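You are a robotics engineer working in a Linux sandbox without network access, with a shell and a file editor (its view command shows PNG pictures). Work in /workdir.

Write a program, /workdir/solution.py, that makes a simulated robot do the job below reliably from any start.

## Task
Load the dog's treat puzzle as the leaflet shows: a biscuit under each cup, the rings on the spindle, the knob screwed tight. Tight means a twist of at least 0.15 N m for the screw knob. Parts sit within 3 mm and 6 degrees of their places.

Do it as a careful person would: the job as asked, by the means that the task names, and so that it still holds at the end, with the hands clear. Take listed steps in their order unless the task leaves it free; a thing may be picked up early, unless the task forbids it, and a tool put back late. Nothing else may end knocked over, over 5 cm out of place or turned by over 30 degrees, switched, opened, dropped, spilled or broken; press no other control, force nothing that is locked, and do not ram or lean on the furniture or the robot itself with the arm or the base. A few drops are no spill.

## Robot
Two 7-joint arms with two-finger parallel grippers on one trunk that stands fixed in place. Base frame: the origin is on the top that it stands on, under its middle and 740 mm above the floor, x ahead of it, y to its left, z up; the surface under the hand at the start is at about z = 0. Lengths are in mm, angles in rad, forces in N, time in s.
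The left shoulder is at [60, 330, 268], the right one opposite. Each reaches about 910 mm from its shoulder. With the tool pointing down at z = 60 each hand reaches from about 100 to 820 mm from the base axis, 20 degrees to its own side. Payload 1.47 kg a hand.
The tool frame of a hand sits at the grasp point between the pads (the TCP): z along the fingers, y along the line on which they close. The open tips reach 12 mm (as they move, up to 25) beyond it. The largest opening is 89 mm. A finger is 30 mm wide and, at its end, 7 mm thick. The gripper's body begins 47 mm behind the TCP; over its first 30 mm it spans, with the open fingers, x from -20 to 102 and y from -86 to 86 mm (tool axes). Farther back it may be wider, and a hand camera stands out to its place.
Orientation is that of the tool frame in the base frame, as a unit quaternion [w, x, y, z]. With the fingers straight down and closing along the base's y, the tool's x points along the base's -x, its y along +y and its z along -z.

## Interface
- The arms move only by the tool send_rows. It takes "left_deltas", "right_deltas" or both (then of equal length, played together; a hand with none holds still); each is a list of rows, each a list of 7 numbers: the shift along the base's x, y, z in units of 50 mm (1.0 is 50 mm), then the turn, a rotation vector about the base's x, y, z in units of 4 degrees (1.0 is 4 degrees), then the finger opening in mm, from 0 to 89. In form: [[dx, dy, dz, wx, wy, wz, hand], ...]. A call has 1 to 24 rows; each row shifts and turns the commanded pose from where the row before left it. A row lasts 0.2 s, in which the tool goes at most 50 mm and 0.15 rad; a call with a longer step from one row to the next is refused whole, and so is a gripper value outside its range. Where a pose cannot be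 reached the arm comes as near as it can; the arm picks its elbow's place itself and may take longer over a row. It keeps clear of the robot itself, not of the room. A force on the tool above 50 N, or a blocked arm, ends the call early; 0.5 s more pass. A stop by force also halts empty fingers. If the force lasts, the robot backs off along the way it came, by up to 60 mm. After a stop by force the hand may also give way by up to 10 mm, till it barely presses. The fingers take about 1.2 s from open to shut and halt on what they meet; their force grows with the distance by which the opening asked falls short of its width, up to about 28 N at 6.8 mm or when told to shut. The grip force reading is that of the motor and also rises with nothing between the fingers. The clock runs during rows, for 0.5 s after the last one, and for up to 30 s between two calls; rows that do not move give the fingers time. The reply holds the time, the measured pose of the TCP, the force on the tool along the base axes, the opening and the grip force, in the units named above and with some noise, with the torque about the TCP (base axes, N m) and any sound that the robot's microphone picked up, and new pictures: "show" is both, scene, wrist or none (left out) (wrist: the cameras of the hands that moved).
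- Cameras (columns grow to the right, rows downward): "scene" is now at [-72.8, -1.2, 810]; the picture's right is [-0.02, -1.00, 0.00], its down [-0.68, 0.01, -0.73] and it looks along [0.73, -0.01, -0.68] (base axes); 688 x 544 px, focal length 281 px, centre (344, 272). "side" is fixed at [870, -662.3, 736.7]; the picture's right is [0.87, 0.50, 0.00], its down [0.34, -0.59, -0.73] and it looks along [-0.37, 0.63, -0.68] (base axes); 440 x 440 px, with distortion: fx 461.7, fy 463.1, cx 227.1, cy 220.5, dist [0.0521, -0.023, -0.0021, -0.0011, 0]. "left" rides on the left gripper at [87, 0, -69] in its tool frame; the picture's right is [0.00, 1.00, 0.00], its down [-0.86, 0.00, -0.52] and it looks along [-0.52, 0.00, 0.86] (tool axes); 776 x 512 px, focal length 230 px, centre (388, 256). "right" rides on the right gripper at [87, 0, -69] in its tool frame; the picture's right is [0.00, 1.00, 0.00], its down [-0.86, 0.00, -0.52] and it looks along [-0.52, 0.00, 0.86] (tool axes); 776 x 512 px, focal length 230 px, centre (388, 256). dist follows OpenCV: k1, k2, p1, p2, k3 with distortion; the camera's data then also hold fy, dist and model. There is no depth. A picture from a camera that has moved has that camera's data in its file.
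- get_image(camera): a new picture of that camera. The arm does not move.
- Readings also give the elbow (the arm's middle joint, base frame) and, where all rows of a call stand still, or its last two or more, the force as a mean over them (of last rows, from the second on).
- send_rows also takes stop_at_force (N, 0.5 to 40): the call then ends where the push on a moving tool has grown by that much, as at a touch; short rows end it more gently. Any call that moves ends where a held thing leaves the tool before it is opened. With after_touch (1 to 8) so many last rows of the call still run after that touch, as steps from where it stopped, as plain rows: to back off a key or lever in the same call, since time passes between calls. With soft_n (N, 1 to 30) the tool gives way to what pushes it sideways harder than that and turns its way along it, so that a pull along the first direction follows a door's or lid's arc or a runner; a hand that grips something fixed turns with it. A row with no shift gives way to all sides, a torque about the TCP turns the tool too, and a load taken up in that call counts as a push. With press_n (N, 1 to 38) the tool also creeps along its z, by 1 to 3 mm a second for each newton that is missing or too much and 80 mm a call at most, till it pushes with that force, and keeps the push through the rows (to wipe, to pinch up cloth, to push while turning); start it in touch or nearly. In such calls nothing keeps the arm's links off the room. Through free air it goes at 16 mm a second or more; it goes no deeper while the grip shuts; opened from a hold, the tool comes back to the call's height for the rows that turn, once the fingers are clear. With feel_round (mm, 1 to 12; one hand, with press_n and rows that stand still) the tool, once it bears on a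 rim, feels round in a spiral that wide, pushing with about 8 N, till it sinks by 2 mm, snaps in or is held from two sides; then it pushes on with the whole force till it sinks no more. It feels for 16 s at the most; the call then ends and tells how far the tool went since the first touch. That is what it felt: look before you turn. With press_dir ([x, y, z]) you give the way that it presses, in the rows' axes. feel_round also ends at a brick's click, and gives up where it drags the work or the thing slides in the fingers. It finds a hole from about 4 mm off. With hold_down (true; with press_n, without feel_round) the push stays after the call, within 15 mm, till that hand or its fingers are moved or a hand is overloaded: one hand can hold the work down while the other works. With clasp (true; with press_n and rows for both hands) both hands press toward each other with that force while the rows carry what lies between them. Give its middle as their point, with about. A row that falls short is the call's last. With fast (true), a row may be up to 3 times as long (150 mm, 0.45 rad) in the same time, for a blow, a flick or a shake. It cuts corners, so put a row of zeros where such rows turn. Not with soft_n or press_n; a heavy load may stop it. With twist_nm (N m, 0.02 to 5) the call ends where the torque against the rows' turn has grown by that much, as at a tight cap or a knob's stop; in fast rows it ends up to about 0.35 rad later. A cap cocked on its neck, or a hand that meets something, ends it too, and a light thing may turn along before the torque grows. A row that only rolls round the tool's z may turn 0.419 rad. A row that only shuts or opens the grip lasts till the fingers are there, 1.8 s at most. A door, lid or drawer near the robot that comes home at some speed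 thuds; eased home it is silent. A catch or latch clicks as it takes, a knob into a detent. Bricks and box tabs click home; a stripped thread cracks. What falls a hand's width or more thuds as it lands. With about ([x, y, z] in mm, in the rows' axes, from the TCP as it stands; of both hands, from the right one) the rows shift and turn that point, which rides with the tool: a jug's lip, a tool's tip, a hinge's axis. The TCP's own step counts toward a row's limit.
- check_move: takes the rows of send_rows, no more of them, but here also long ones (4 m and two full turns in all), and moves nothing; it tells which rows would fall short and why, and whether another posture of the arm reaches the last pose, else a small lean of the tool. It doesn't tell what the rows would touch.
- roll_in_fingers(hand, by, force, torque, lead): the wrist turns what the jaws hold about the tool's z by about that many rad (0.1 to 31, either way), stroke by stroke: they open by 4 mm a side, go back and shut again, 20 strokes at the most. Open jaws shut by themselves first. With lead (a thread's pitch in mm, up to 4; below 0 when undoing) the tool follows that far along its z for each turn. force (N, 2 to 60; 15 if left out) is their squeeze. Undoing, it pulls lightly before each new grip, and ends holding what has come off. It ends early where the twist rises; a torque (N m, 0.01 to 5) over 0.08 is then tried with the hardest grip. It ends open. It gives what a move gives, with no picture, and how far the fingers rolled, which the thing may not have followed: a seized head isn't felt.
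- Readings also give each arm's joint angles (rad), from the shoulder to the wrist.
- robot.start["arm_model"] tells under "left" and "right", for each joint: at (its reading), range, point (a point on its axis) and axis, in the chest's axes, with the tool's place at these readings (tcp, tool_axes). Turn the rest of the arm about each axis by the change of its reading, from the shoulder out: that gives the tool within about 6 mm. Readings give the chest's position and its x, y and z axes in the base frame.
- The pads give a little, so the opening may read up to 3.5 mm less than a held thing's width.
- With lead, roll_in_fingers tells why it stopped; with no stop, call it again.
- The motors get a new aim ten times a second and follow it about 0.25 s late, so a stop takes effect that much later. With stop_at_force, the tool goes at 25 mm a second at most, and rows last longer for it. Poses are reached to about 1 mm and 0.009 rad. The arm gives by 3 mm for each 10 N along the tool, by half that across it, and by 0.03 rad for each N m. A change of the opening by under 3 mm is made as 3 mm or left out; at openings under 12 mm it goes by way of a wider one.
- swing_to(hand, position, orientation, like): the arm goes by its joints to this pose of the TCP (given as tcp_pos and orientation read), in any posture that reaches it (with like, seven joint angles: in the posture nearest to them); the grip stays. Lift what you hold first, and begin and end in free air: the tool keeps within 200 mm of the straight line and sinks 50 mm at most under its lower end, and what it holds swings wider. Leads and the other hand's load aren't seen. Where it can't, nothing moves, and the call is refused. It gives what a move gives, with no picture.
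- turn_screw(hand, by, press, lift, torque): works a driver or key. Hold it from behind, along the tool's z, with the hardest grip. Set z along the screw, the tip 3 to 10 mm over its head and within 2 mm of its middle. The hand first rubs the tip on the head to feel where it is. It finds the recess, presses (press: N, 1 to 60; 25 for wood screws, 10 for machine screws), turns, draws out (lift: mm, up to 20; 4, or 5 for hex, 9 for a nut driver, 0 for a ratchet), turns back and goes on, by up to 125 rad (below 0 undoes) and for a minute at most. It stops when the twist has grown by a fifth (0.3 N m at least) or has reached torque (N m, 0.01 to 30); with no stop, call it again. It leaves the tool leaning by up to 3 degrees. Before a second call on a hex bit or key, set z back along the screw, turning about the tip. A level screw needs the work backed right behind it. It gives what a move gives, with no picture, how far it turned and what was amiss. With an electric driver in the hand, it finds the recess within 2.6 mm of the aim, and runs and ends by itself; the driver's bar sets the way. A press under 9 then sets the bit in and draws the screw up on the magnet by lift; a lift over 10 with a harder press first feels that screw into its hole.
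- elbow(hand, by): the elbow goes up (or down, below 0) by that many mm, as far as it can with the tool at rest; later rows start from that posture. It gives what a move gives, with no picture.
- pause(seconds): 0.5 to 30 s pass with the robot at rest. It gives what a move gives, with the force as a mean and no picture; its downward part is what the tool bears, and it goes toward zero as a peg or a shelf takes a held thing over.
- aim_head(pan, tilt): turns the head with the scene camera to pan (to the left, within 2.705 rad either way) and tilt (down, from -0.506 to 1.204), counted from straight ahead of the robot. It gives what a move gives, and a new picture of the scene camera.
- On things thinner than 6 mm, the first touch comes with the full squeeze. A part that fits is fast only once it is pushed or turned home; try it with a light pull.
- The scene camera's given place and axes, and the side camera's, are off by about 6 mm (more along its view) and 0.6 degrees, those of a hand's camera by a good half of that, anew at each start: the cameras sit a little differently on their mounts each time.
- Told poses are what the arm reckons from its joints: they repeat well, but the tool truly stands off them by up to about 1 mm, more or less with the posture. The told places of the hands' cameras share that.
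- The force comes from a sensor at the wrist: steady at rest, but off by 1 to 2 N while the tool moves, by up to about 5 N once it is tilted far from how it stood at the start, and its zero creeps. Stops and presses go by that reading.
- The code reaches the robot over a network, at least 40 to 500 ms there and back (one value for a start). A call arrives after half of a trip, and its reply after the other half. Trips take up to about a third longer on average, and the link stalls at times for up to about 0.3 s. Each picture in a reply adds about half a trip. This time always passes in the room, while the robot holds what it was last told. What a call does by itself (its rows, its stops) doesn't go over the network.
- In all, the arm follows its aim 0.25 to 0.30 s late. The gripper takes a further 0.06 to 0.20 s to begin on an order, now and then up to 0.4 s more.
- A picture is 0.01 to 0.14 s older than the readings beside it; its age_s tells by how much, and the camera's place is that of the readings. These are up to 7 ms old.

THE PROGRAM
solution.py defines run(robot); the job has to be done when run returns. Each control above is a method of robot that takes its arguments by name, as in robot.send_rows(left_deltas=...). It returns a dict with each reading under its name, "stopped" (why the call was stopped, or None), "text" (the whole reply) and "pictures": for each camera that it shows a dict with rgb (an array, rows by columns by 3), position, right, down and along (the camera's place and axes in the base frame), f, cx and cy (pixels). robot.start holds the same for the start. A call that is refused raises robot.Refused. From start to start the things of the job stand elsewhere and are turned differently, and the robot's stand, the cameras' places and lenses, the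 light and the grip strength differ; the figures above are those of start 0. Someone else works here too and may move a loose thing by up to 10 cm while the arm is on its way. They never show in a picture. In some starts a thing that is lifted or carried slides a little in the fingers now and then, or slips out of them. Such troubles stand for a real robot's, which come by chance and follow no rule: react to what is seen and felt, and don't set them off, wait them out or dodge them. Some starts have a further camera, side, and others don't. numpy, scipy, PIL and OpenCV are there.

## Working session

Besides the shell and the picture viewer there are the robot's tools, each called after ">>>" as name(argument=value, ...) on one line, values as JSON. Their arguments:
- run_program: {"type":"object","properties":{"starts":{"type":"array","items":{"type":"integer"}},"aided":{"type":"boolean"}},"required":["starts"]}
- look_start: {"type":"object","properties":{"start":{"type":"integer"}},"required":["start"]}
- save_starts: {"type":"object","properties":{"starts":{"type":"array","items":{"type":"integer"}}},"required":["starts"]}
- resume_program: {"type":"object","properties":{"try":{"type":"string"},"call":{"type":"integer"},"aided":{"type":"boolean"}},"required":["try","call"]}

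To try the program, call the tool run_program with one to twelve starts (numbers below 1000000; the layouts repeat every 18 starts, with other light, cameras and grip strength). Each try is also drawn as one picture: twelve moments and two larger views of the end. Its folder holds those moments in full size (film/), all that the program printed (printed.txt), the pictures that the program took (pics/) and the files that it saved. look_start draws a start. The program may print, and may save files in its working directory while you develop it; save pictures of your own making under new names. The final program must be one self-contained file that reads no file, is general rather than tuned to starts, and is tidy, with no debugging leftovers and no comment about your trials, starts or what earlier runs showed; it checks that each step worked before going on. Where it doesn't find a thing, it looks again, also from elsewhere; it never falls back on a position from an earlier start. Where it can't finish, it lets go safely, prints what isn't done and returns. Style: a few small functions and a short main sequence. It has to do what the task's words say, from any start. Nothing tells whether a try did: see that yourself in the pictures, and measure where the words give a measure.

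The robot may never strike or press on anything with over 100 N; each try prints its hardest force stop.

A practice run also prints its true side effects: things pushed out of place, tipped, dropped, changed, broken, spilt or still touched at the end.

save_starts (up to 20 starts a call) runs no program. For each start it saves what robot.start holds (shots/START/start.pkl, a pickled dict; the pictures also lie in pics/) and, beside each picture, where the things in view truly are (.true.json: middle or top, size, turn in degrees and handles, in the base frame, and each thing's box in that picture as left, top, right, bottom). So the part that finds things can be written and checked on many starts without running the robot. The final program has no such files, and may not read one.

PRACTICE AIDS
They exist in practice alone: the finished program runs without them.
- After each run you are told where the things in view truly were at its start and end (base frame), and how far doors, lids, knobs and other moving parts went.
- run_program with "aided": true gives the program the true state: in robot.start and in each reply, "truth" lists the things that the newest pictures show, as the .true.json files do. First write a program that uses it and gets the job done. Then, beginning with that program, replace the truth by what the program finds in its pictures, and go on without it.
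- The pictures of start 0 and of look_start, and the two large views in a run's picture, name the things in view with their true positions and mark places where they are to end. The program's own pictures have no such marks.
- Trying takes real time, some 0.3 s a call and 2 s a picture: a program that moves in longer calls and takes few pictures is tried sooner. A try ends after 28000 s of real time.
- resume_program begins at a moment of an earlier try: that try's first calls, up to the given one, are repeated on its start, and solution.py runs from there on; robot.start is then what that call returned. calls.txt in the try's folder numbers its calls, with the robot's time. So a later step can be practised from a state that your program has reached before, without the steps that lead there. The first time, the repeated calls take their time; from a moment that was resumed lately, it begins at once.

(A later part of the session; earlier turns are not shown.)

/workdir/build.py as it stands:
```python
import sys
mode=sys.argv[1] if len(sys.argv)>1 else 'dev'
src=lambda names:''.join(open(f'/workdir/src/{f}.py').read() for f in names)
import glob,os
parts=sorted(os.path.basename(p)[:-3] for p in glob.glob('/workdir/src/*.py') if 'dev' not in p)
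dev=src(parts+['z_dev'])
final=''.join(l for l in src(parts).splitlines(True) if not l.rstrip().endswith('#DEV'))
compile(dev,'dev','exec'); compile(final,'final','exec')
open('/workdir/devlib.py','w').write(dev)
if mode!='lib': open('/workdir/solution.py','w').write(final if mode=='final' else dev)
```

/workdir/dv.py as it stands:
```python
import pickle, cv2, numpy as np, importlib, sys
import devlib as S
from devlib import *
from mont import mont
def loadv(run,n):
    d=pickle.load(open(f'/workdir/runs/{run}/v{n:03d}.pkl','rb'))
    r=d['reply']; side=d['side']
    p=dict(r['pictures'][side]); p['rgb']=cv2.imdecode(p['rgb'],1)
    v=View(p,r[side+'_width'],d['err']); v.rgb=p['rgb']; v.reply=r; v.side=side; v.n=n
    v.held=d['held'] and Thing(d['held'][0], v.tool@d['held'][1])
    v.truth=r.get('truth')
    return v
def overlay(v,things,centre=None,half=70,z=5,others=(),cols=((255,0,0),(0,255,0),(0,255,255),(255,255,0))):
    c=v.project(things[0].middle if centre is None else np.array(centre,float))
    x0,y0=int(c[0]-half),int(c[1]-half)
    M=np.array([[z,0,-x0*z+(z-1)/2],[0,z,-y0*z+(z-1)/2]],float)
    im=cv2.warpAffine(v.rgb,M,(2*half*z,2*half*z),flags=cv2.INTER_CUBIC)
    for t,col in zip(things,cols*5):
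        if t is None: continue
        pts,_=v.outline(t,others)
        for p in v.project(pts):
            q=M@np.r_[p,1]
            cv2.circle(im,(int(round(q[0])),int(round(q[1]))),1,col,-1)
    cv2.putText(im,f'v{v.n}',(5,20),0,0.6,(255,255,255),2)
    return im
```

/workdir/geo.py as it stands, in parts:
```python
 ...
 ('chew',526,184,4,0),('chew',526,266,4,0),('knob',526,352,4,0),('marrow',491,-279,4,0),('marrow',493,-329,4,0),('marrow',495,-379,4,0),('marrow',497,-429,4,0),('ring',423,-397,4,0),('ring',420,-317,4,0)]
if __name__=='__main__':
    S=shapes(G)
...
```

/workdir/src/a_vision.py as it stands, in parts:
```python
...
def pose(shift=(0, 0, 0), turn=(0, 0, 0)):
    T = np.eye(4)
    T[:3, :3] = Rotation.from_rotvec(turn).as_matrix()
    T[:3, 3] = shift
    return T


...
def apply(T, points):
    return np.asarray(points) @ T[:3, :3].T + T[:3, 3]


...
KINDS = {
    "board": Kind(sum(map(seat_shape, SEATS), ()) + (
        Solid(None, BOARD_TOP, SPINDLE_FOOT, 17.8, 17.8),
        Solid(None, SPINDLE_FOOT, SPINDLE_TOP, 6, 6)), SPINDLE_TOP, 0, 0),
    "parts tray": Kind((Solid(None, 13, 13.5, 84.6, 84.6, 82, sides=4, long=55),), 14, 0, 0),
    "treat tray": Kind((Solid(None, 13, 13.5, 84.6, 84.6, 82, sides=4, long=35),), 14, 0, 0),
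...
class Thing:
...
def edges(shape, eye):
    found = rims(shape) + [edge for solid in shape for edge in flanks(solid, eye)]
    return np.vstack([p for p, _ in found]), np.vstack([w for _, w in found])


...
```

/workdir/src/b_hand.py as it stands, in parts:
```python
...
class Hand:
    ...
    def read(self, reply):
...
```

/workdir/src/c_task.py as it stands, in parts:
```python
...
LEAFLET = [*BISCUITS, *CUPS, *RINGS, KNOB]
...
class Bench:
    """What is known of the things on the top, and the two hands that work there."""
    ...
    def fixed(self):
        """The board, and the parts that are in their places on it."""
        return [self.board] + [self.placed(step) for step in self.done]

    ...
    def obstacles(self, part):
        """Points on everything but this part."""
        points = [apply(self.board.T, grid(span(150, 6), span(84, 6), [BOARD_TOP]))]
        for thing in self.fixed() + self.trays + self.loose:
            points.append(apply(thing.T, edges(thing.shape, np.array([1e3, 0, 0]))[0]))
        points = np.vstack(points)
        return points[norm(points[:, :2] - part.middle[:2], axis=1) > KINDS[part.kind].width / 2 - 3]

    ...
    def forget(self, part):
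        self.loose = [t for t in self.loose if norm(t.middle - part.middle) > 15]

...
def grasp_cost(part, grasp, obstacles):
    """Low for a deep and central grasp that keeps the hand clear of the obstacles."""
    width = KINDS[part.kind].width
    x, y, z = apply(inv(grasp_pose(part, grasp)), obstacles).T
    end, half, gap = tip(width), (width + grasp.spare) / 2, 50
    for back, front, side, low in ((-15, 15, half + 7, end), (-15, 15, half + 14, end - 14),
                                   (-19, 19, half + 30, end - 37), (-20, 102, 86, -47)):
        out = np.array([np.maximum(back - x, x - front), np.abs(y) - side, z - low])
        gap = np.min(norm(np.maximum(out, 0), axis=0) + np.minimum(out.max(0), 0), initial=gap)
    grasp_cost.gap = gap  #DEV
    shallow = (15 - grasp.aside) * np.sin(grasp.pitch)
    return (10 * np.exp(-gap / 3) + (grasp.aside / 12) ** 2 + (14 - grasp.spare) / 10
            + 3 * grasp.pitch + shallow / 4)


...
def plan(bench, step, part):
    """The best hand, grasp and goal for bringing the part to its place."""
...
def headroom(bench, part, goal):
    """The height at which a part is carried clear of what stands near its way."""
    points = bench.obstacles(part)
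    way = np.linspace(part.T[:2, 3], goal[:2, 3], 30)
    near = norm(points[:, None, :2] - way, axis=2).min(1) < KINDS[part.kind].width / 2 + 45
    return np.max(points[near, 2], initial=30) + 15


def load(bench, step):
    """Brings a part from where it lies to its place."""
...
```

>>> run_program(starts=[9,4,7,1], aided=true)

```text
start 9: the program ran to its end; ended at 265 s after 163 calls; force stops 0; side effects: none; picture: runs/013_start9/film.png
truly, at the start (base frame, mm): puzzle board middle [473.0, -93.0, 46.0], turned 171.0 degrees; marrow biscuit middle [532.0, -428.0, 14.0], turned 93.0 degrees; red puzzle cup middle [426.0, 89.0, 24.0], turned 172.0 degrees; marrow biscuit middle [529.0, -378.0, 14.0], turned 93.0 degrees; yellow puzzle cup middle [467.0, 241.0, 28.0], turned 114.0 degrees; marrow biscuit middle [526.0, -329.0, 14.0], turned 93.0 degrees; green puzzle cup middle [462.0, 306.0, 28.0], turned 79.0 degrees; marrow biscuit middle [523.0, -279.0, 14.0], turned 93.0 degrees; blue puzzle cup middle [455.0, 369.0, 28.0], turned 119.0 degrees; ring biscuit middle [458.0, -398.0, 10.0], turned 93.0 degrees; chew ring middle [456.0, 163.0, 10.0], turned 8.0 degrees; ring biscuit middle [453.0, -318.0, 10.0], turned 93.0 degrees; chew ring middle [541.0, 273.0, 10.0], turned 94.0 degrees; screw knob middle [535.0, 359.0, 18.0], turned 94.0 degrees; treat tray middle [487.0, -356.0, 7.0], turned 93.0 degrees; leaflet middle [197.0, -62.0, 133.0], turned 89.0 degrees
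truly, at the end (base frame, mm): puzzle board middle [473.0, -93.0, 46.0], turned 171.0 degrees; marrow biscuit middle [532.0, -428.0, 14.0], turned 93.0 degrees; red puzzle cup middle [426.0, 89.0, 24.0], turned 172.0 degrees; marrow biscuit middle [529.0, -378.0, 14.0], turned 93.0 degrees; yellow puzzle cup middle [467.0, 241.0, 28.0], turned 114.0 degrees; marrow biscuit middle [526.0, -329.0, 14.0], turned 93.0 degrees; green puzzle cup middle [462.0, 306.0, 28.0], turned 79.0 degrees; marrow biscuit middle [523.0, -279.0, 14.0], turned 93.0 degrees; blue puzzle cup middle [455.0, 369.0, 28.0], turned 119.0 degrees; ring biscuit middle [458.0, -398.0, 10.0], turned 93.0 degrees; chew ring middle [456.0, 163.0, 10.0], turned 8.0 degrees; ring biscuit middle [453.0, -318.0, 10.0], turned 93.0 degrees; chew ring middle [541.0, 273.0, 10.0], turned 94.0 degrees; screw knob middle [535.0, 359.0, 18.0], turned 94.0 degrees; treat tray middle [487.0, -356.0, 7.0], turned 93.0 degrees; parts tray middle [504.0, 277.0, 7.0], turned 94.0 degrees
Trying again, as the fingers missed the marrow biscuit.
Trying again, as the fingers missed the marrow biscuit.
Trying again, as the fingers missed the marrow biscuit.
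Trying again, as the fingers missed the marrow biscuit.
Trying again, as the fingers missed the marrow biscuit.
Stopped, as the marrow biscuit could not be put in its place. Not done: marrow biscuit, marrow biscuit, marrow biscuit, marrow biscuit, red cup, yellow cup, green cup, blue cup, ring biscuit, chew ring, ring biscuit, chew ring, screw knob, the knob checked tight.

start 4: the program ran to its end; ended at 264 s after 163 calls; force stops 0; side effects: none; picture: runs/013_start4/film.png
truly, at the start (base frame, mm): puzzle board middle [481.0, -56.0, 46.0], turned 96.0 degrees; marrow biscuit middle [550.0, -430.0, 14.0], turned 90.0 degrees; red puzzle cup middle [423.0, 179.0, 28.0], turned 68.0 degrees; marrow biscuit middle [550.0, -380.0, 14.0], turned 90.0 degrees; yellow puzzle cup middle [435.0, 242.0, 28.0], turned 107.0 degrees; marrow biscuit middle [550.0, -330.0, 14.0], turned 90.0 degrees; green puzzle cup middle [438.0, 306.0, 28.0], turned 72.0 degrees; marrow biscuit middle [550.0, -280.0, 14.0], turned 90.0 degrees; blue puzzle cup middle [439.0, 370.0, 28.0], turned 112.0 degrees; ring biscuit middle [478.0, -395.0, 10.0], turned 90.0 degrees; chew ring middle [516.0, 163.0, 10.0], turned 65.0 degrees; ring biscuit middle [478.0, -315.0, 10.0], turned 90.0 degrees; chew ring middle [512.0, 265.0, 10.0], turned 87.0 degrees; screw knob middle [516.0, 350.0, 18.0], turned 87.0 degrees; leaflet middle [208.0, -25.0, 133.0], turned 105.0 degrees; treat tray middle [510.0, -355.0, 7.0], turned 90.0 degrees
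truly, at the end (base frame, mm): puzzle board middle [481.0, -56.0, 46.0], turned 96.0 degrees; marrow biscuit middle [550.0, -430.0, 14.0], turned 90.0 degrees; red puzzle cup middle [423.0, 179.0, 28.0], turned 68.0 degrees; marrow biscuit middle [550.0, -380.0, 14.0], turned 90.0 degrees; yellow puzzle cup middle [435.0, 242.0, 28.0], turned 107.0 degrees; marrow biscuit middle [550.0, -330.0, 14.0], turned 90.0 degrees; green puzzle cup middle [438.0, 306.0, 28.0], turned 72.0 degrees; marrow biscuit middle [550.0, -280.0, 14.0], turned 90.0 degrees; blue puzzle cup middle [439.0, 370.0, 28.0], turned 112.0 degrees; ring biscuit middle [478.0, -395.0, 10.0], turned 90.0 degrees; chew ring middle [516.0, 163.0, 10.0], turned 65.0 degrees; ring biscuit middle [478.0, -315.0, 10.0], turned 90.0 degrees; chew ring middle [512.0, 265.0, 10.0], turned 87.0 degrees; screw knob middle [516.0, 350.0, 18.0], turned 87.0 degrees; treat tray middle [510.0, -355.0, 7.0], turned 90.0 degrees; parts tray middle [476.0, 272.0, 7.0], turned 87.0 degrees
Trying again, as the fingers missed the marrow biscuit.
Trying again, as the fingers missed the marrow biscuit.
Trying again, as the fingers missed the marrow biscuit.
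Trying again, as the fingers missed the marrow biscuit.
Trying again, as the fingers missed the marrow biscuit.
Stopped, as the marrow biscuit could not be put in its place. Not done: marrow biscuit, marrow biscuit, marrow biscuit, marrow biscuit, red cup, yellow cup, green cup, blue cup, ring biscuit, chew ring, ring biscuit, chew ring, screw knob, the knob checked tight.

start 7: the program ran to its end; ended at 282 s after 163 calls; force stops 0; side effects: none; picture: runs/013_start7/film.png
truly, at the start (base frame, mm): puzzle board middle [548.0, -98.0, 46.0], turned -10.0 degrees; marrow biscuit middle [622.0, -475.0, 14.0], turned 88.0 degrees; red puzzle cup middle [511.0, 128.0, 28.0], turned 88.0 degrees; marrow biscuit middle [624.0, -425.0, 14.0], turned 88.0 degrees; yellow puzzle cup middle [513.0, 192.0, 28.0], turned 108.0 degrees; marrow biscuit middle [626.0, -375.0, 14.0], turned 88.0 degrees; green puzzle cup middle [515.0, 257.0, 28.0], turned 73.0 degrees; marrow biscuit middle [628.0, -326.0, 14.0], turned 88.0 degrees; blue puzzle cup middle [516.0, 321.0, 28.0], turned 113.0 degrees; ring biscuit middle [551.0, -438.0, 10.0], turned 88.0 degrees; chew ring middle [587.0, 135.0, 10.0], turned 88.0 degrees; ring biscuit middle [554.0, -358.0, 10.0], turned 88.0 degrees; chew ring middle [590.0, 217.0, 10.0], turned 88.0 degrees; screw knob middle [593.0, 303.0, 18.0], turned 88.0 degrees; leaflet middle [265.0, -87.0, 133.0], turned 90.0 degrees; parts tray middle [554.0, 224.0, 7.0], turned 88.0 degrees
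truly, at the end (base frame, mm): puzzle board middle [548.0, -98.0, 46.0], turned -10.0 degrees; marrow biscuit middle [622.0, -475.0, 14.0], turned 88.0 degrees; red puzzle cup middle [511.0, 128.0, 28.0], turned 88.0 degrees; marrow biscuit middle [624.0, -425.0, 14.0], turned 88.0 degrees; yellow puzzle cup middle [513.0, 192.0, 28.0], turned 108.0 degrees; marrow biscuit middle [626.0, -375.0, 14.0], turned 88.0 degrees; green puzzle cup middle [515.0, 257.0, 28.0], turned 73.0 degrees; marrow biscuit middle [628.0, -326.0, 14.0], turned 88.0 degrees; blue puzzle cup middle [516.0, 321.0, 28.0], turned 113.0 degrees; ring biscuit middle [551.0, -438.0, 10.0], turned 88.0 degrees; chew ring middle [587.0, 135.0, 10.0], turned 88.0 degrees; ring biscuit middle [554.0, -358.0, 10.0], turned 88.0 degrees; chew ring middle [590.0, 217.0, 10.0], turned 88.0 degrees; screw knob middle [593.0, 303.0, 18.0], turned 88.0 degrees; treat tray middle [585.0, -399.0, 7.0], turned 88.0 degrees; parts tray middle [554.0, 224.0, 7.0], turned 88.0 degrees
Trying again, as the fingers missed the marrow biscuit.
Trying again, as the fingers missed the marrow biscuit.
Trying again, as the fingers missed the marrow biscuit.
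Trying again, as the fingers missed the marrow biscuit.
Trying again, as the fingers missed the marrow biscuit.
Stopped, as the marrow biscuit could not be put in its place. Not done: marrow biscuit, marrow biscuit, marrow biscuit, marrow biscuit, red cup, yellow cup, green cup, blue cup, ring biscuit, chew ring, ring biscuit, chew ring, screw knob, the knob checked tight.

start 1: the program ran to its end; ended at 277 s after 163 calls; force stops 0; side effects: none; picture: runs/013_start1/film.png
truly, at the start (base frame, mm): puzzle board middle [483.0, -11.0, 46.0], turned -165.0 degrees; marrow biscuit middle [487.0, -419.0, 14.0], turned 75.0 degrees; red puzzle cup middle [450.0, 174.0, 28.0], turned 90.0 degrees; marrow biscuit middle [500.0, -371.0, 14.0], turned 75.0 degrees; yellow puzzle cup middle [450.0, 239.0, 28.0], turned 110.0 degrees; marrow biscuit middle [513.0, -322.0, 14.0], turned 75.0 degrees; green puzzle cup middle [450.0, 304.0, 28.0], turned 75.0 degrees; marrow biscuit middle [526.0, -274.0, 14.0], turned 75.0 degrees; blue puzzle cup middle [448.0, 368.0, 28.0], turned 115.0 degrees; ring biscuit middle [427.0, -366.0, 10.0], turned 75.0 degrees; chew ring middle [530.0, 168.0, 10.0], turned 163.0 degrees; ring biscuit middle [448.0, -289.0, 10.0], turned 75.0 degrees; chew ring middle [526.0, 266.0, 10.0], turned 90.0 degrees; screw knob middle [526.0, 352.0, 18.0], turned 90.0 degrees; treat tray middle [468.0, -336.0, 7.0], turned 75.0 degrees; leaflet middle [189.0, -7.0, 133.0], turned 86.0 degrees
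truly, at the end (base frame, mm): puzzle board middle [483.0, -11.0, 46.0], turned -165.0 degrees; marrow biscuit middle [487.0, -419.0, 14.0], turned 75.0 degrees; red puzzle cup middle [450.0, 174.0, 28.0], turned 90.0 degrees; marrow biscuit middle [500.0, -371.0, 14.0], turned 75.0 degrees; yellow puzzle cup middle [450.0, 239.0, 28.0], turned 110.0 degrees; marrow biscuit middle [513.0, -322.0, 14.0], turned 75.0 degrees; green puzzle cup middle [450.0, 304.0, 28.0], turned 75.0 degrees; marrow biscuit middle [526.0, -274.0, 14.0], turned 75.0 degrees; blue puzzle cup middle [448.0, 368.0, 28.0], turned 115.0 degrees; ring biscuit middle [427.0, -366.0, 10.0], turned 75.0 degrees; chew ring middle [530.0, 168.0, 10.0], turned 163.0 degrees; ring biscuit middle [448.0, -289.0, 10.0], turned 75.0 degrees; chew ring middle [526.0, 266.0, 10.0], turned 90.0 degrees; screw knob middle [526.0, 352.0, 18.0], turned 90.0 degrees; treat tray middle [468.0, -336.0, 7.0], turned 75.0 degrees; parts tray middle [490.0, 272.0, 7.0], turned 90.0 degrees
Trying again, as the fingers missed the marrow biscuit.
Trying again, as the fingers missed the marrow biscuit.
Trying again, as the fingers missed the marrow biscuit.
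Trying again, as the fingers missed the marrow biscuit.
Trying again, as the fingers missed the marrow biscuit.
Stopped, as the marrow biscuit could not be put in its place. Not done: marrow biscuit, marrow biscuit, marrow biscuit, marrow biscuit, red cup, yellow cup, green cup, blue cup, ring biscuit, chew ring, ring biscuit, chew ring, screw knob, the knob checked tight.
```

```bash
cd /workdir && head -70 runs/013_start9/log.txt | cut -c1-210; cat runs/008_start3/solution.py | head -50; grep -h squeeze runs/013_start4/log.txt | head -5
```

```text
calib v1 ([476.71 -87.51 -4.77] 0.73)
calib v2 ([470.04 -87.98 -4.32] 0.76)
calib v3 ([467.59 -93.85 -4.20] 0.73)
calib v4 ([470.37 -98.17 -3.77] 0.72)
calibrated [0.28 -3.18 -6.90] [0.02 -0.04 0.36] board [473.90 -92.96] 170.92 rms [0.20 0.14 0.10 0.23]
calibrated [0.27 -3.16 -6.89] [0.02 -0.04 0.36] board [473.90 -92.97] 170.92 rms [0.19 0.14 0.10 0.22]
calibrated [0.27 -3.16 -6.89] [0.02 -0.04 0.36] board [473.90 -92.97] 170.92 rms [0.19 0.14 0.10 0.22]
   tray parts tray [503.30 274.60 0.00] 0.94
   cand v5 red cup [423.80 86.13 -1.41] 0.70 TRUE [2.20 2.87 1.41] tilt 0
   cand v5 yellow cup [466.63 239.18 4.90] 0.64 TRUE [0.37 1.81 -0.90] tilt 0
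   cand v5 green cup [461.86 304.00 3.12] 0.72 TRUE [0.13 2.00 0.88] tilt 0
   cand v5 blue cup [457.50 368.31 3.37] 0.70 TRUE [-2.50 0.69 0.63] tilt 0
   cand v5 blue cup [473.19 362.04 3.84] 0.28 TRUE [-18.19 6.96 0.16] tilt 0
   cand v5 chew ring [454.37 160.92 3.29] 0.78 TRUE [1.63 2.08 0.71] tilt 0
   cand v5 chew ring [540.19 270.83 2.25] 0.85 TRUE [0.81 2.17 1.75] tilt 0
   cand v5 screw knob [534.11 356.45 2.97] 0.63 TRUE [0.90 2.55 1.03] tilt 0
calib v6 ([470.62 -93.74 5.27] 0.72)
calib v7 ([472.20 -90.86 5.10] 0.73)
calib v8 ([475.24 -90.42 4.87] 0.77)
calib v9 ([476.98 -92.72 4.89] 0.79)
calibrated [2.85 -2.22 4.68] [-0.08 0.06 -0.02] board [473.92 -93.36] 171.10 rms [0.14 0.11 0.22 0.16]
calibrated [2.85 -2.21 4.68] [-0.08 0.06 -0.02] board [473.92 -93.37] 171.10 rms [0.13 0.11 0.21 0.15]
calibrated [2.85 -2.21 4.68] [-0.08 0.06 -0.02] board [473.92 -93.37] 171.10 rms [0.13 0.11 0.21 0.15]
   tray treat tray [488.00 -356.00 0.00] 0.99
   cand v10 marrow biscuit [523.42 -279.26 4.26] 0.77 TRUE [-0.42 0.26 -0.26] tilt 0
   cand v10 marrow biscuit [532.24 -428.97 4.15] 0.75 TRUE [-0.24 0.97 -0.15] tilt 0
   cand v10 marrow biscuit [526.48 -329.21 4.51] 0.76 TRUE [-0.48 0.21 -0.51] tilt 0
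   cand v10 marrow biscuit [529.45 -378.97 3.77] 0.74 TRUE [-0.45 0.97 0.23] tilt 0
   cand v10 marrow biscuit [459.19 -412.43 4.05] 0.28 TRUE [72.81 -15.57 -0.05] tilt 0
   cand v10 marrow biscuit [454.86 -306.28 3.91] 0.29 TRUE [68.14 27.28 0.09] tilt 0
   cand v10 marrow biscuit [455.19 -332.07 3.89] 0.29 TRUE [70.81 3.07 0.11] tilt 0
   cand v10 marrow biscuit [473.88 -396.56 4.31] 0.30 TRUE [55.12 18.56 -0.31] tilt 0
   cand v10 ring biscuit [453.58 -318.41 3.82] 0.81 TRUE [-0.58 0.41 0.18] tilt 0
   cand v10 ring biscuit [458.34 -398.30 3.97] 0.76 TRUE [-0.34 0.30 0.03] tilt 0
STEP marrow biscuit (-98 42 20.60) 0 t 64.20
   locate (v11 v12) marrow biscuit [523.79 -278.86 3.69] moved [0.37 0.40 -0.58] tilt 0.38 like (0.75 0.72) TRUE [-0.74 -0.11 0.31] tilt 0
  plan 14.53 right [180.00 28.00] (-16.00 14.00) gap 0.81
  pre v13 [523.84 -278.83 3.39] [0.13 0.08 -0.26] like 0.74 TRUE [-0.84 -0.17 0.61] tilt 0
   squeeze 17.30 17.20 0.00
   squeeze 15.80 16.00 0.10
   squeeze 14.30 13.90 0.10
   squeeze 12.80 13.30 0.10
  grip 20.10 0.10 [4.41 0.00 45.97] (0.20 -0.90 0.10)
TROUBLE the fingers missed the marrow biscuit
   board v14 [473.74 -93.32 -0.11] [-0.16 0.07 0.02] like 0.75
   locate (v14 v15) marrow biscuit [562.31 -150.52 20.78] moved [-1.79 -0.63 0.24] tilt 23.43 like (0.18 0.12) TRUE [-43.23 -129.14 -15.95] tilt 0
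STEP marrow biscuit (-98 42 20.60) 1 t 101.80
   locate (v16 v17) marrow biscuit [523.95 -278.97 3.93] moved [0.12 -0.48 0.54] tilt 0.80 like (0.75 0.73) TRUE [-0.81 -0.03 0.07] tilt 0
  plan 14.53 right [180.00 28.00] (-16.00 14.00) gap 0.81
  pre v18 [523.81 -279.00 3.74] [0.07 -0.05 -0.19] like 0.72 TRUE [-0.81 0.00 0.26] tilt 0
   squeeze 17.30 17.20 0.00
   squeeze 15.80 16.00 0.00
   squeeze 14.30 13.90 0.10
   squeeze 12.80 13.30 0.00
  grip 20.10 0.10 [4.13 0.00 46.50] (0.20 -0.40 0.30)
TROUBLE the fingers missed the marrow biscuit
   board v19 [473.83 -93.46 -0.08] [-0.22 0.07 0.00] like 0.74
   locate (v19 v20) marrow biscuit [563.33 -154.85 25.75] moved [-0.87 -4.84 5.13] tilt 19.29 like (0.08 0.16) TRUE [-43.63 -124.14 -21.19] tilt 0
STEP marrow biscuit (-98 42 20.60) 2 t 141.10
   locate (v21 v22) marrow biscuit [523.90 -278.98 3.47] moved [0.09 -1.06 -0.27] tilt 0.86 like (0.77 0.72) TRUE [-0.75 -0.04 0.53] tilt 0
  plan 14.53 right [180.00 28.00] (-16.00 14.00) gap 0.81
  pre v23 [523.82 -278.74 3.23] [0.15 0.20 -0.21] like 0.71 TRUE [-0.81 -0.26 0.77] tilt 0
   squeeze 17.30 17.20 0.00
   squeeze 15.80 16.00 0.10
   squeeze 14.30 13.90 0.00
   squeeze 12.80 13.30 0.10
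  grip 20.10 0.00 [4.58 0.00 46.03] (0.00 -0.50 0.10)
TROUBLE the fingers missed the marrow biscuit
   board v24 [473.78 -93.33 -0.18] [-0.14 0.12 0.01] like 0.75
   locate (v24 v25) marrow biscuit [562.70 -150.94 19.72] moved [-1.47 -1.04 -0.65] tilt 22.65 like (0.18 0.09) TRUE [-43.48 -128.80 -14.95] tilt 0
def run(robot):
    print(robot.start['right_tcp_pos'], robot.start['right_width'])
    def o(w, n=1):
        r = robot.send_rows(right_deltas=[[0,0,0,0,0,0,w]]*n)
        return r
    for w in (23,22,21,20.5,20,19.7,19.4,19,18.5,18,17,20.5,20,19.5):
        o(27)
        r = o(w); a=(r['right_width'], r['right_grasp_force'])
        r = robot.pause(seconds=1); b=(r['right_width'], r['right_grasp_force'])
        r = robot.pause(seconds=3); c=(r['right_width'], r['right_grasp_force'])
        print(w, a, b, c)
    o(27); o(21)
    for w in (20.5,20,19.5,19):
        r = o(w); print('small', w, r['right_width'], r['right_grasp_force'], r['text'].split('head pan')[1].split('\n')[1:])
    o(34)
   squeeze 17.30 16.80 0.00
   squeeze 15.80 16.00 0.00
   squeeze 14.30 14.00 0.00
   squeeze 12.80 12.80 0.00
   squeeze 17.30 16.80 0.10
```

```bash
cd /workdir && python3 - <<'E'
p='src/c_task.py'; s=open(p).read()
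s=s.replace('''        for thing in self.fixed() + self.trays + self.loose:
            points.append(apply(thing.T, edges(thing.shape, np.array([1e3, 0, 0]))[0]))
''','''        for thing in self.fixed() + self.trays + self.loose:
            if thing is not part:
                points.append(apply(thing.T, edges(thing.shape, np.array([1e3, 0, 0]))[0]))
''')
s=s.replace('''            + 3 * grasp.pitch + shallow / 4)''','''            + 3 * grasp.pitch + np.exp(shallow - 4))''')
open(p,'w').write(s)
E
python3 build.py; cat > t_plan.py <<'E'
from dv import *
import json,pickle,time,glob
class R: pass
def bench_of(st):
    r=R(); r.start=pickle.load(open(f'shots/{st}/start.pkl','rb'))
    b=Bench(r); th={}
    for f in glob.glob(f'shots/{st}/pics/*.true.json'):
        for t in json.load(open(f))['things']: th[(t['name'],tuple(t['centre']))]=t
    for t in th.values():
        k=t['name'].replace(' puzzle','').replace('puzzle ','')
        if k not in KINDS: continue
        T=Thing(k,pose((*t['centre'][:2],t['foot_top_z'][0]),(0,0,radians(t['yaw']))))
        if k=='board': b.board=T
        elif 'tray' in k: b.trays.append(T)
        else: b.loose.append(T)
    return b
if __name__=='__main__':
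  for st in map(int,sys.argv[1:]):
    b=bench_of(st); print('start',st,len(b.loose),len(b.trays))
    for step in LEAFLET:
        ps=[t for t in b.loose if t.kind==step.kind]
        if not ps: print('none',step.kind); continue
        p=ps[0]; t0=time.time(); print(step.kind,p.T[:2,3],end=' ')
        try: h,g,goal=plan(b,step,p)
        except Trouble as e: print(e); continue
        b.forget(p); hr=headroom(b,p,goal); b.done.append(step)
    print(time.time()-t0,hr)
E
python3 t_plan.py 9 4 7
```

```text
start 9 13 1
marrow biscuit [ 532. -428.]   plan 0.24 right [135.00 0.00] (0.00 14.00) gap 13.23
marrow biscuit [ 529. -378.]   plan 0.28 right [135.00 0.00] (0.00 14.00) gap 13.14
marrow biscuit [ 526. -329.]   plan 0.31 right [135.00 0.00] (0.00 14.00) gap 13.86
marrow biscuit [ 523. -279.]   plan 0.05 right [187.50 0.00] (0.00 14.00) gap 16.92
red cup [426.  89.]   plan 0.52 right [232.50 0.00] (0.00 14.00) gap 40.35
yellow cup [467. 241.]   plan 0.06 left [165.00 0.00] (0.00 14.00) gap 16.77
green cup [462. 306.]   plan 0.07 left [180.00 0.00] (0.00 14.00) gap 16.28
blue cup [455. 369.]   plan 0.07 left [165.00 0.00] (0.00 14.00) gap 49.05
ring biscuit [ 458. -398.]   plan 0.06 right [180.00 0.00] (0.00 14.00) gap 17.59
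chew ring [456. 163.]   plan 0.02 left [157.50 0.00] (0.00 14.00) gap 50.00
ring biscuit [ 453. -318.]   plan 0.02 right [180.00 0.00] (0.00 14.00) gap 33.33
chew ring [541. 273.]   plan 0.05 left [180.00 0.00] (0.00 14.00) gap 17.58
screw knob [535. 359.]   plan 0.02 left [180.00 0.00] (0.00 14.00) gap 50.00
0.25662779808044434 106.1
start 4 13 1
marrow biscuit [ 550. -430.]   plan 0.26 right [127.50 0.00] (0.00 14.00) gap 14.17
marrow biscuit [ 550. -380.]   plan 0.31 right [127.50 0.00] (0.00 14.00) gap 14.14
marrow biscuit [ 550. -330.]   plan 0.30 right [180.00 0.00] (0.00 14.00) gap 10.70
marrow biscuit [ 550. -280.]   plan 0.05 right [180.00 0.00] (0.00 14.00) gap 18.03
red cup [423. 179.]   plan 0.10 left [172.50 0.00] (0.00 14.00) gap 15.21
yellow cup [435. 242.]   plan 0.07 left [165.00 0.00] (0.00 14.00) gap 17.01
green cup [438. 306.]   plan 0.06 left [172.50 0.00] (0.00 14.00) gap 16.87
blue cup [439. 370.]   plan 0.04 left [172.50 0.00] (0.00 14.00) gap 48.17
ring biscuit [ 478. -395.]   plan 0.05 right [180.00 0.00] (0.00 14.00) gap 17.61
chew ring [516. 163.]   plan 0.06 left [157.50 0.00] (0.00 14.00) gap 16.39
ring biscuit [ 478. -315.]   plan 0.02 right [180.00 0.00] (0.00 14.00) gap 35.00
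chew ring [512. 265.]   plan 0.05 left [172.50 0.00] (0.00 14.00) gap 16.99
screw knob [516. 350.]   plan 0.02 left [187.50 0.00] (0.00 14.00) gap 50.00
0.2757744789123535 106.1
start 7 13 1
marrow biscuit [ 622. -475.]   plan 0.23 right [127.50 0.00] (0.00 14.00) gap 14.66
marrow biscuit [ 624. -425.]   plan 0.27 right [127.50 0.00] (0.00 14.00) gap 14.66
marrow biscuit [ 626. -375.]   plan 0.33 right [127.50 0.00] (0.00 14.00) gap 13.88
marrow biscuit [ 628. -326.]   plan 0.02 right [180.00 0.00] (0.00 14.00) gap 38.58
red cup [511. 128.]   plan 0.10 left [135.00 0.00] (0.00 14.00) gap 16.89
yellow cup [513. 192.]   plan 0.79 left [172.50 10.00] (0.00 14.00) gap 19.50
green cup [515. 257.]   plan 0.08 left [165.00 0.00] (0.00 14.00) gap 16.36
blue cup [516. 321.]   plan 1.79 left [187.50 20.00] (5.00 14.00) gap 28.93
ring biscuit [ 551. -438.]   plan 0.05 right [172.50 0.00] (0.00 14.00) gap 17.33
chew ring [587. 135.]   plan 0.61 left [135.00 0.00] (-5.00 14.00) gap 9.98
ring biscuit [ 554. -358.]   plan 0.02 right [180.00 0.00] (0.00 14.00) gap 50.00
chew ring [590. 217.]   plan 0.05 left [172.50 0.00] (0.00 14.00) gap 17.41
screw knob [593. 303.]   plan 0.04 left [180.00 0.00] (0.00 14.00) gap 18.84
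0.2903275489807129 106.1
```

>>> run_program(starts=[9,4], aided=true)

```text
start 9: the program ran to its end; ended at 871 s after 428 calls; force stops 0; side effects: none; picture: runs/014_start9/film.png
truly, at the start (base frame, mm): puzzle board middle [473.0, -93.0, 46.0], turned 171.0 degrees; marrow biscuit middle [532.0, -428.0, 14.0], turned 93.0 degrees; red puzzle cup middle [426.0, 89.0, 24.0], turned 172.0 degrees; marrow biscuit middle [529.0, -378.0, 14.0], turned 93.0 degrees; yellow puzzle cup middle [467.0, 241.0, 28.0], turned 114.0 degrees; marrow biscuit middle [526.0, -329.0, 14.0], turned 93.0 degrees; green puzzle cup middle [462.0, 306.0, 28.0], turned 79.0 degrees; marrow biscuit middle [523.0, -279.0, 14.0], turned 93.0 degrees; blue puzzle cup middle [455.0, 369.0, 28.0], turned 119.0 degrees; ring biscuit middle [458.0, -398.0, 10.0], turned 93.0 degrees; chew ring middle [456.0, 163.0, 10.0], turned 8.0 degrees; ring biscuit middle [453.0, -318.0, 10.0], turned 93.0 degrees; chew ring middle [541.0, 273.0, 10.0], turned 94.0 degrees; screw knob middle [535.0, 359.0, 18.0], turned 94.0 degrees; treat tray middle [487.0, -356.0, 7.0], turned 93.0 degrees; leaflet middle [197.0, -62.0, 133.0], turned 89.0 degrees
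truly, at the end (base frame, mm): puzzle board middle [474.0, -92.0, 46.0], turned 171.0 degrees; marrow biscuit middle [383.0, -36.0, 31.0], turned 130.0 degrees; red puzzle cup middle [564.0, -149.0, 45.0], turned 148.0 degrees; marrow biscuit middle [577.0, -65.0, 31.0], turned 160.0 degrees; yellow puzzle cup middle [369.0, -119.0, 45.0], turned 81.0 degrees; marrow biscuit middle [370.0, -118.0, 31.0], turned 174.0 degrees; green puzzle cup middle [577.0, -67.0, 45.0], turned 50.0 degrees; marrow biscuit middle [564.0, -150.0, 31.0], turned 54.0 degrees; blue puzzle cup middle [381.0, -35.0, 45.0], turned 99.0 degrees; ring biscuit middle [472.0, -92.0, 57.0], turned 130.0 degrees; chew ring middle [456.0, 163.0, 10.0], turned 8.0 degrees; ring biscuit middle [473.0, -93.0, 33.0], turned 129.0 degrees; chew ring middle [473.0, -93.0, 45.0], turned 56.0 degrees; screw knob middle [535.0, 359.0, 18.0], turned 94.0 degrees; treat tray middle [487.0, -356.0, 7.0], turned 93.0 degrees; parts tray middle [504.0, 277.0, 7.0], turned 94.0 degrees
Trying again, as the green cup does not go in.
Trying again, as the fingers met something beside the chew ring.
Trying again, as the fingers met something beside the chew ring.
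Trying again, as the fingers met something beside the chew ring.
Trying again, as the fingers met something beside the chew ring.
Trying again, as the fingers met something beside the chew ring.
Stopped, as the chew ring could not be put in its place. Not done: chew ring, screw knob, the knob checked tight.

start 4: the program ran to its end; ended at 977 s after 444 calls; force stops 0; side effects: none; picture: runs/014_start4/film.png
truly, at the start (base frame, mm): puzzle board middle [481.0, -56.0, 46.0], turned 96.0 degrees; marrow biscuit middle [550.0, -430.0, 14.0], turned 90.0 degrees; red puzzle cup middle [423.0, 179.0, 28.0], turned 68.0 degrees; marrow biscuit middle [550.0, -380.0, 14.0], turned 90.0 degrees; yellow puzzle cup middle [435.0, 242.0, 28.0], turned 107.0 degrees; marrow biscuit middle [550.0, -330.0, 14.0], turned 90.0 degrees; green puzzle cup middle [438.0, 306.0, 28.0], turned 72.0 degrees; marrow biscuit middle [550.0, -280.0, 14.0], turned 90.0 degrees; blue puzzle cup middle [439.0, 370.0, 28.0], turned 112.0 degrees; ring biscuit middle [478.0, -395.0, 10.0], turned 90.0 degrees; chew ring middle [516.0, 163.0, 10.0], turned 65.0 degrees; ring biscuit middle [478.0, -315.0, 10.0], turned 90.0 degrees; chew ring middle [512.0, 265.0, 10.0], turned 87.0 degrees; screw knob middle [516.0, 350.0, 18.0], turned 87.0 degrees; leaflet middle [208.0, -25.0, 133.0], turned 105.0 degrees; treat tray middle [510.0, -355.0, 7.0], turned 90.0 degrees
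truly, at the end (base frame, mm): puzzle board middle [480.0, -56.0, 46.0], turned 95.0 degrees; marrow biscuit middle [531.0, -150.0, 31.0], turned 155.0 degrees; red puzzle cup middle [447.0, -158.0, 45.0], turned 29.0 degrees; marrow biscuit middle [512.0, 45.0, 31.0], turned 141.0 degrees; yellow puzzle cup middle [429.0, 37.0, 45.0], turned 95.0 degrees; marrow biscuit middle [429.0, 37.0, 31.0], turned 141.0 degrees; green puzzle cup middle [531.0, -150.0, 45.0], turned 37.0 degrees; marrow biscuit middle [447.0, -158.0, 31.0], turned 110.0 degrees; blue puzzle cup middle [511.0, 44.0, 45.0], turned 95.0 degrees; ring biscuit middle [481.0, -57.0, 33.0], turned 122.0 degrees; chew ring middle [480.0, -57.0, 69.0], turned 85.0 degrees; ring biscuit middle [480.0, -56.0, 57.0], turned 124.0 degrees; chew ring middle [480.0, -57.0, 45.0], turned 47.0 degrees; screw knob middle [480.0, -56.0, 89.0], turned 18.0 degrees; treat tray middle [510.0, -355.0, 7.0], turned 90.0 degrees; parts tray middle [476.0, 272.0, 7.0], turned 87.0 degrees
Trying again, as the ring biscuit has slipped out.
The puzzle is loaded and its knob is tight.
```

```bash
cd /workdir && grep -vE 'cand|calib|   board|   off' runs/014_start4/log.txt | cut -c1-200 | sed -n '1,22p'; echo ...;  grep -n -A200 'STEP ring biscuit' runs/014_start4/log.txt | grep -vE 'calib|   board|   off' | cut -c1-220 | head -110
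```

```text
   tray parts tray [476.00 273.40 0.00] 0.90
   tray treat tray [510.60 -355.30 0.00] 0.99
STEP marrow biscuit (-98 42 20.60) 0 t 64.40
   locate (v11 v12) marrow biscuit [550.68 -280.56 3.98] moved [-0.50 0.42 -0.26] tilt 0.33 like (0.74 0.71) TRUE [-0.68 0.62 0.02] tilt 0
  plan 0.29 right [180.00 0.00] (0.00 14.00) gap 10.90
  pre v13 [550.67 -280.57 3.72] [-0.01 0.07 -0.24] like 0.69 TRUE [-0.67 0.57 0.28] tilt 0
   squeeze 17.30 19.60 5.80
  grip 19.60 5.80 [-0.12 0.00 35.21] (0.00 -0.20 0.10)
   held v14 [-0.00 0.04 -0.15] [0.01 -0.12 0.00] like 0.43 0.43 w 19.60 5.90 TRUE [-0.90 -0.46 0.16] tilt 0
   held v15 [0.00 0.08 -0.10] [0.01 0.02 0.00] like 0.45 0.45 w 19.60 5.70 TRUE [-1.22 -0.51 0.36] tilt 0
   held v16 [0.00 0.08 -0.06] [0.01 0.12 -0.00] like 0.41 0.41 w 19.60 6.20 TRUE [-1.17 -0.39 0.35] tilt 0
   stop stopped in row 11 (right hand): the force on the tool changed by as much as was asked; the [451.02 -157.96 55.73] (0.10 -0.30 0.20)
  insert gap -0.10 [-0.17 -0.26 0.10] (0.10 -0.30 0.20) 19.60 6.10
   locate (v17 v18) marrow biscuit [450.62 -158.61 20.52] moved [-0.46 -0.14 0.38] tilt 0.89 like (0.61 0.68) TRUE [-0.71 0.49 0.48] tilt 0
  check [-0.38 -0.00 0.38] 0.89
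STEP marrow biscuit (98 42 20.60) 0 t 103.80
   locate (v19 v20) marrow biscuit [550.72 -330.42 4.41] moved [-0.26 0.63 0.23] tilt 0.47 like (0.75 0.70) TRUE [-0.73 0.50 -0.41] tilt 0
  plan 0.28 right [180.00 0.00] (0.00 14.00) gap 10.98
  pre v21 [550.76 -330.57 3.64] [0.02 -0.03 -0.79] like 0.70 TRUE [-0.76 0.57 0.36] tilt 0
   squeeze 17.30 19.60 6.10
  grip 19.60 6.10 [0.05 0.00 35.18] (-0.20 -0.10 0.00)
   held v22 [-0.00 0.12 -0.38] [-0.01 -0.67 -0.00] like 0.49 0.49 w 19.60 5.80 TRUE [-0.17 -0.71 0.25] tilt 0
...
209:STEP ring biscuit (0 0 26.50) 0 t 480.80
210-   locate (v84 v85) ring biscuit [478.88 -395.70 3.20] moved [0.00 -0.35 -1.18] tilt 3.55 like (0.76 0.78) TRUE [-0.71 0.37 0.81] tilt 0
211-  plan 0.06 right [180.00 0.00] (0.00 14.00) gap 17.18
212-  pre v86 [478.48 -395.18 3.47] [-0.15 0.23 0.53] like 0.76 TRUE [-0.48 0.18 0.53] tilt 0
213-   squeeze 39.30 41.60 5.20
214-  grip 41.60 5.20 [0.26 0.00 25.16] (-0.40 -0.30 0.30)
215-   held v87 [-0.01 -0.02 0.17] [0.05 0.17 -0.01] like 0.56 0.56 w 41.60 5.00 TRUE [-0.45 -1.00 -0.74] tilt 1
218-   held v88 [-0.01 -0.04 0.14] [0.04 0.12 -0.01] like 0.58 0.58 w 41.60 5.80 TRUE [-1.33 -0.83 -0.30] tilt 1
221-   stop stopped in row 13 (right hand): the held thing left the tool; the commanded pose is now th [482.72 -56.76 78.13] (-0.40 -0.30 0.40)
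222-  insert gap 26.88 [-0.62 0.23 -26.88] (-0.40 -0.30 0.40) 39.20 0.10
223-TROUBLE the ring biscuit has slipped out
225-   locate (v90 v91) ring biscuit [482.92 -56.80 26.36] moved [0.97 -0.46 0.41] tilt 1.99 like (0.77 0.68) TRUE [-0.86 0.60 0.65] tilt 0
226-  check [0.91 -0.26 0.41] 1.99
227-STEP chew ring (0 0 38.50) 0 t 531.10
228-   locate (v92 v93) chew ring [512.45 265.26 3.35] moved [0.34 0.07 0.20] tilt 0.52 like (0.83 0.81) TRUE [-0.47 -0.31 0.65] tilt 0
229-  plan 0.05 left [172.50 0.00] (0.00 14.00) gap 17.66
230-  pre v94 [512.64 265.54 2.79] [0.17 0.21 -0.56] like 0.75 TRUE [-0.65 -0.54 1.21] tilt 0
231-  grip 47.20 16.80 [-1.38 0.00 25.26] (-0.50 0.20 3.20)
232-   held v95 [-0.01 -0.15 -0.23] [-0.04 -0.07 0.00] like 0.63 0.63 w 47.20 16.40 TRUE [-0.39 1.69 -1.44] tilt 0
235-   held v96 [-0.01 -0.11 -0.23] [-0.03 -0.12 0.00] like 0.65 0.65 w 47.20 16.40 TRUE [0.34 1.71 -1.40] tilt 0
238-   held v97 [-0.01 -0.12 -0.23] [-0.04 -0.05 0.00] like 0.65 0.65 w 47.20 15.80 TRUE [0.26 1.64 -1.31] tilt 0
241-   stop stopped in row 9 (left hand): the force on the tool changed by as much as was asked; the c [483.18 -56.87 114.04] (0.00 0.60 0.60)
242-  insert gap 50.33 [0.47 0.50 -50.33] (0.00 0.60 0.60) 47.20 16.20
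243-   stop stopped in row 2 (left hand): it sank and bears again, or is held from two sides; the comm [482.98 -56.77 62.54] (-0.40 0.10 1.10)
244-  felt (stopped in row 2 (left hand): it sank and bears again, or is held from two sides; the commanded pose is now the measured one)
245-  insert gap -1.27 [-0.20 0.10 1.27] (-0.70 0.70 2.60) 49.60 27.60
247-   locate (v98 v99) chew ring [482.54 -55.94 38.53] moved [0.21 -0.74 0.39] tilt 0.93 like (0.81 0.83) TRUE [-1.55 -1.16 0.47] tilt 0
248-  check [0.22 -0.63 0.39] 0.93
249:STEP ring biscuit (0 0 50.50) 0 t 585.30
250-   locate (v100 v101) ring biscuit [482.23 -57.39 53.66] moved [-0.46 -0.62 -3.63] tilt 1.40 like (0.00 0.00) TRUE [-0.21 0.24 -26.66] tilt 0
251-   cand v103 ring biscuit [520.13 351.27 4.01] 0.30 TRUE [-38.13 -408.27 22.99] tilt 0
252-   locate (v104 v105) ring biscuit [515.79 352.66 -2.51] moved [-4.34 1.40 -6.52] tilt 19.30 like (0.30 0.36) TRUE [-33.70 -407.68 29.85] tilt 0
253-   cand v106 ring biscuit [478.86 -315.24 3.36] 0.79 TRUE [-0.86 0.24 0.64] tilt 0
254-   locate (v107 v108) ring biscuit [478.96 -315.56 3.24] moved [0.10 -0.32 -0.11] tilt 1.97 like (0.78 0.82) TRUE [-0.89 0.37 0.76] tilt 0
255-  plan 0.02 right [180.00 0.00] (0.00 14.00) gap 34.56
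256-  pre v109 [478.82 -315.35 3.71] [-0.05 0.04 0.50] like 0.78 TRUE [-0.82 0.35 0.29] tilt 0
257-   squeeze 39.30 41.60 5.20
258-  grip 41.60 5.20 [0.85 0.00 24.43] (-0.50 -0.40 0.40)
259-   held v110 [-0.01 -0.16 -0.05] [-0.00 0.40 0.00] like 0.56 0.56 w 41.60 6.00 TRUE [-0.90 -0.43 0.23] tilt 0
262-   held v111 [-0.01 -0.09 0.09] [-0.04 0.72 0.00] like 0.58 0.58 w 41.60 5.60 TRUE [-1.65 -0.35 0.30] tilt 0
265-   stop stopped in row 16 (right hand): the force on the tool changed by as much as was asked; the [481.92 -56.66 74.93] (-0.60 -0.20 0.70)
266-  insert gap 0.14 [-0.65 -0.08 -0.14] (-0.60 -0.20 0.70) 41.60 5.80
268-   locate (v112 v113) ring biscuit [482.44 -56.34 50.83] moved [0.41 0.17 0.72] tilt 1.52 like (0.73 0.67) TRUE [-0.60 0.36 0.17] tilt 0
269-  check [0.56 0.15 0.72] 1.52
270-STEP chew ring (0 0 62.50) 0 t 654.50
271-   locate (v114 v115) chew ring [516.39 163.01 2.97] moved [0.44 -0.67 -0.33] tilt 1.40 like (0.77 0.81) TRUE [-0.46 0.11 1.03] tilt 0
272-  plan 3.21 left [120.00 0.00] (-10.00 7.00) gap 5.41
273-  pre v116 [516.57 162.97 3.86] [0.05 0.16 0.93] like 0.40 TRUE [-0.57 0.03 0.14] tilt 0
274-  grip 47.20 15.70 [10.01 0.00 24.70] (0.10 0.30 1.00)
275-   held v117 [-0.02 -0.04 -0.32] [-0.04 0.75 0.01] like 0.51 0.51 w 46.80 17.30 TRUE [-2.03 1.57 0.32] tilt 0
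278-   held v118 [-0.01 -0.10 -0.09] [-0.04 1.23 0.01] like 0.52 0.52 w 46.80 17.50 TRUE [-0.92 1.37 0.54] tilt 0
281-   held v119 [-0.01 -0.16 -0.32] [-0.02 0.81 0.01] like 0.52 0.52 w 46.80 17.60 TRUE [-1.74 1.93 0.26] tilt 0
284-   stop stopped in row 15 (left hand): the force on the tool changed by as much as was asked; the  [474.28 -49.57 104.84] (-0.30 0.00 0.10)
285-  insert gap 17.60 [0.56 0.61 -17.60] (-0.30 0.00 0.10) 49.60 27.80
286-   stop stopped in row 2 (left hand): it sank and bears again, or is held from two sides; the comm [475.48 -49.57 87.04] (-0.40 -0.20 0.80)
287-  felt (stopped in row 2 (left hand): it sank and bears again, or is held from two sides; the commanded pose is now the measured one)
288-   stop stopped in row 2 (left hand): the force on the tool changed by as much as was asked; the c [475.48 -49.57 87.04] (0.00 0.60 0.80)
289-  insert gap -0.20 [0.00 0.00 0.20] (0.00 0.60 0.80) 49.60 28.40
291-   locate (v120 v121) chew ring [482.39 -54.99 62.21] moved [0.21 0.19 -0.00] tilt 1.83 like (0.79 0.69) TRUE [-1.45 -0.83 0.80] tilt 0
292-  check [0.27 0.02 -0.01] 1.83
293-STEP screw knob (0 0 74.50) 0 t 709.50
294-   cand v122 screw knob [516.73 351.38 3.12] 0.65 TRUE [-0.73 -1.38 0.88] tilt 0
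295-   locate (v123 v124) screw knob [516.81 351.02 3.90] moved [0.08 -0.36 0.79] tilt 0.36 like (0.62 0.60) TRUE [-0.75 -1.09 0.10] tilt 0
296-  plan 0.04 left [180.00 0.00] (0.00 14.00) gap 19.15
297-  pre v125 [516.93 351.28 3.01] [0.16 0.19 -0.88] like 0.61 TRUE [-0.93 -1.28 0.99] tilt 0
298-  grip 36.00 25.60 [1.01 0.00 27.63] (0.00 0.40 0.50)
299-   held v126 [-0.00 -0.08 0.48] [-0.06 0.11 0.00] like 0.59 0.59 w 36.00 25.50 TRUE [-0.90 1.39 -1.15] tilt 0
302-   held v127 [-0.00 -0.07 0.45] [-0.11 0.11 0.01] like 0.56 0.56 w 36.00 24.80 TRUE [-1.00 1.27 -0.79] tilt 0
305-   stop stopped in row 11 (left hand): the force on the tool changed by as much as was asked; the  [481.58 -54.77 112.14] (-0.20 0.50 -0.10)
306-  insert gap 10.05 [0.20 -0.25 -10.05] (-0.20 0.50 -0.10) 36.00 25.50
308-   locate (v128 v129) screw knob [482.64 -55.28 85.01] moved [0.06 0.00 1.63] tilt 0.18 like (0.64 0.66) TRUE [-1.65 -0.67 -0.01] tilt 0
309-  check [0.05 -0.04 10.63] 0.18
310-   locate (v130 v131) screw knob [482.59 -55.15 84.41] moved [0.01 0.13 4.03] tilt 0.12 like (0.63 0.64) TRUE [-1.59 -0.82 0.59] tilt 0
311-  pre v132 [482.48 -55.12 84.80] [-0.11 0.03 0.38] like 0.36 TRUE [-1.49 -0.88 0.20] tilt 0
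312-  roll [482.02 -56.86 106.13] (-0.03 -0.08 0.01) 52.00 None (fingers rolled: 18.151 strokes: 7)
313-  roll [480.82 -56.06 102.63] (0.00 -0.10 0.00) 52.00 None (fingers rolled: 15.708 strokes: 6)
314-  roll [480.42 -56.26 101.83] (-0.01 -0.09 -0.01) 52.00 the twist at the wrist rose to the torque asked for (fingers rolled: 4.154 strokes: 4 stopped: the twist at the wrist rose to the torque asked for)
315-  twist 0.28 (-0.10 0.50 0.30) -117.49 34.80
317-   locate (v133 v134) screw knob [480.36 -56.83 74.09] moved [-1.33 -0.41 0.69] tilt 0.37 like (0.67 0.62) TRUE [-0.44 0.79 0.91] tilt 0
318-  check [-1.28 -0.36 0.69] 0.37
320-   locate (v135 v136) red cup [447.90 -158.97 19.91] moved [0.06 -0.65 -0.44] tilt 1.66 like (0.72 0.68) TRUE [-0.96 0.28 1.10] tilt 0
321-  check [0.09 0.04 -0.45] 1.66
323-   locate (v137 v138) yellow cup [430.32 36.83 20.14] moved [0.69 -0.12 -0.26] tilt 0.63 like (0.69 0.80) TRUE [-1.25 0.43 0.86] tilt 0
324-  check [0.62 -0.38 -0.26] 0.63
326-   locate (v139 v140) green cup [531.29 -151.03 20.09] moved [-0.22 -0.25 -0.36] tilt 1.90 like (0.68 0.72) TRUE [-0.34 0.23 0.92] tilt 0
327-  check [-0.18 0.55 -0.37] 1.90
329-   locate (v141 v142) blue cup [513.27 43.98 20.16] moved [-0.08 -0.90 -0.22] tilt 1.30 like (0.79 0.67) TRUE [-2.46 -0.49 0.85] tilt 0
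330-  check [0.11 -0.40 -0.23] 1.30
331-END 977.00
```

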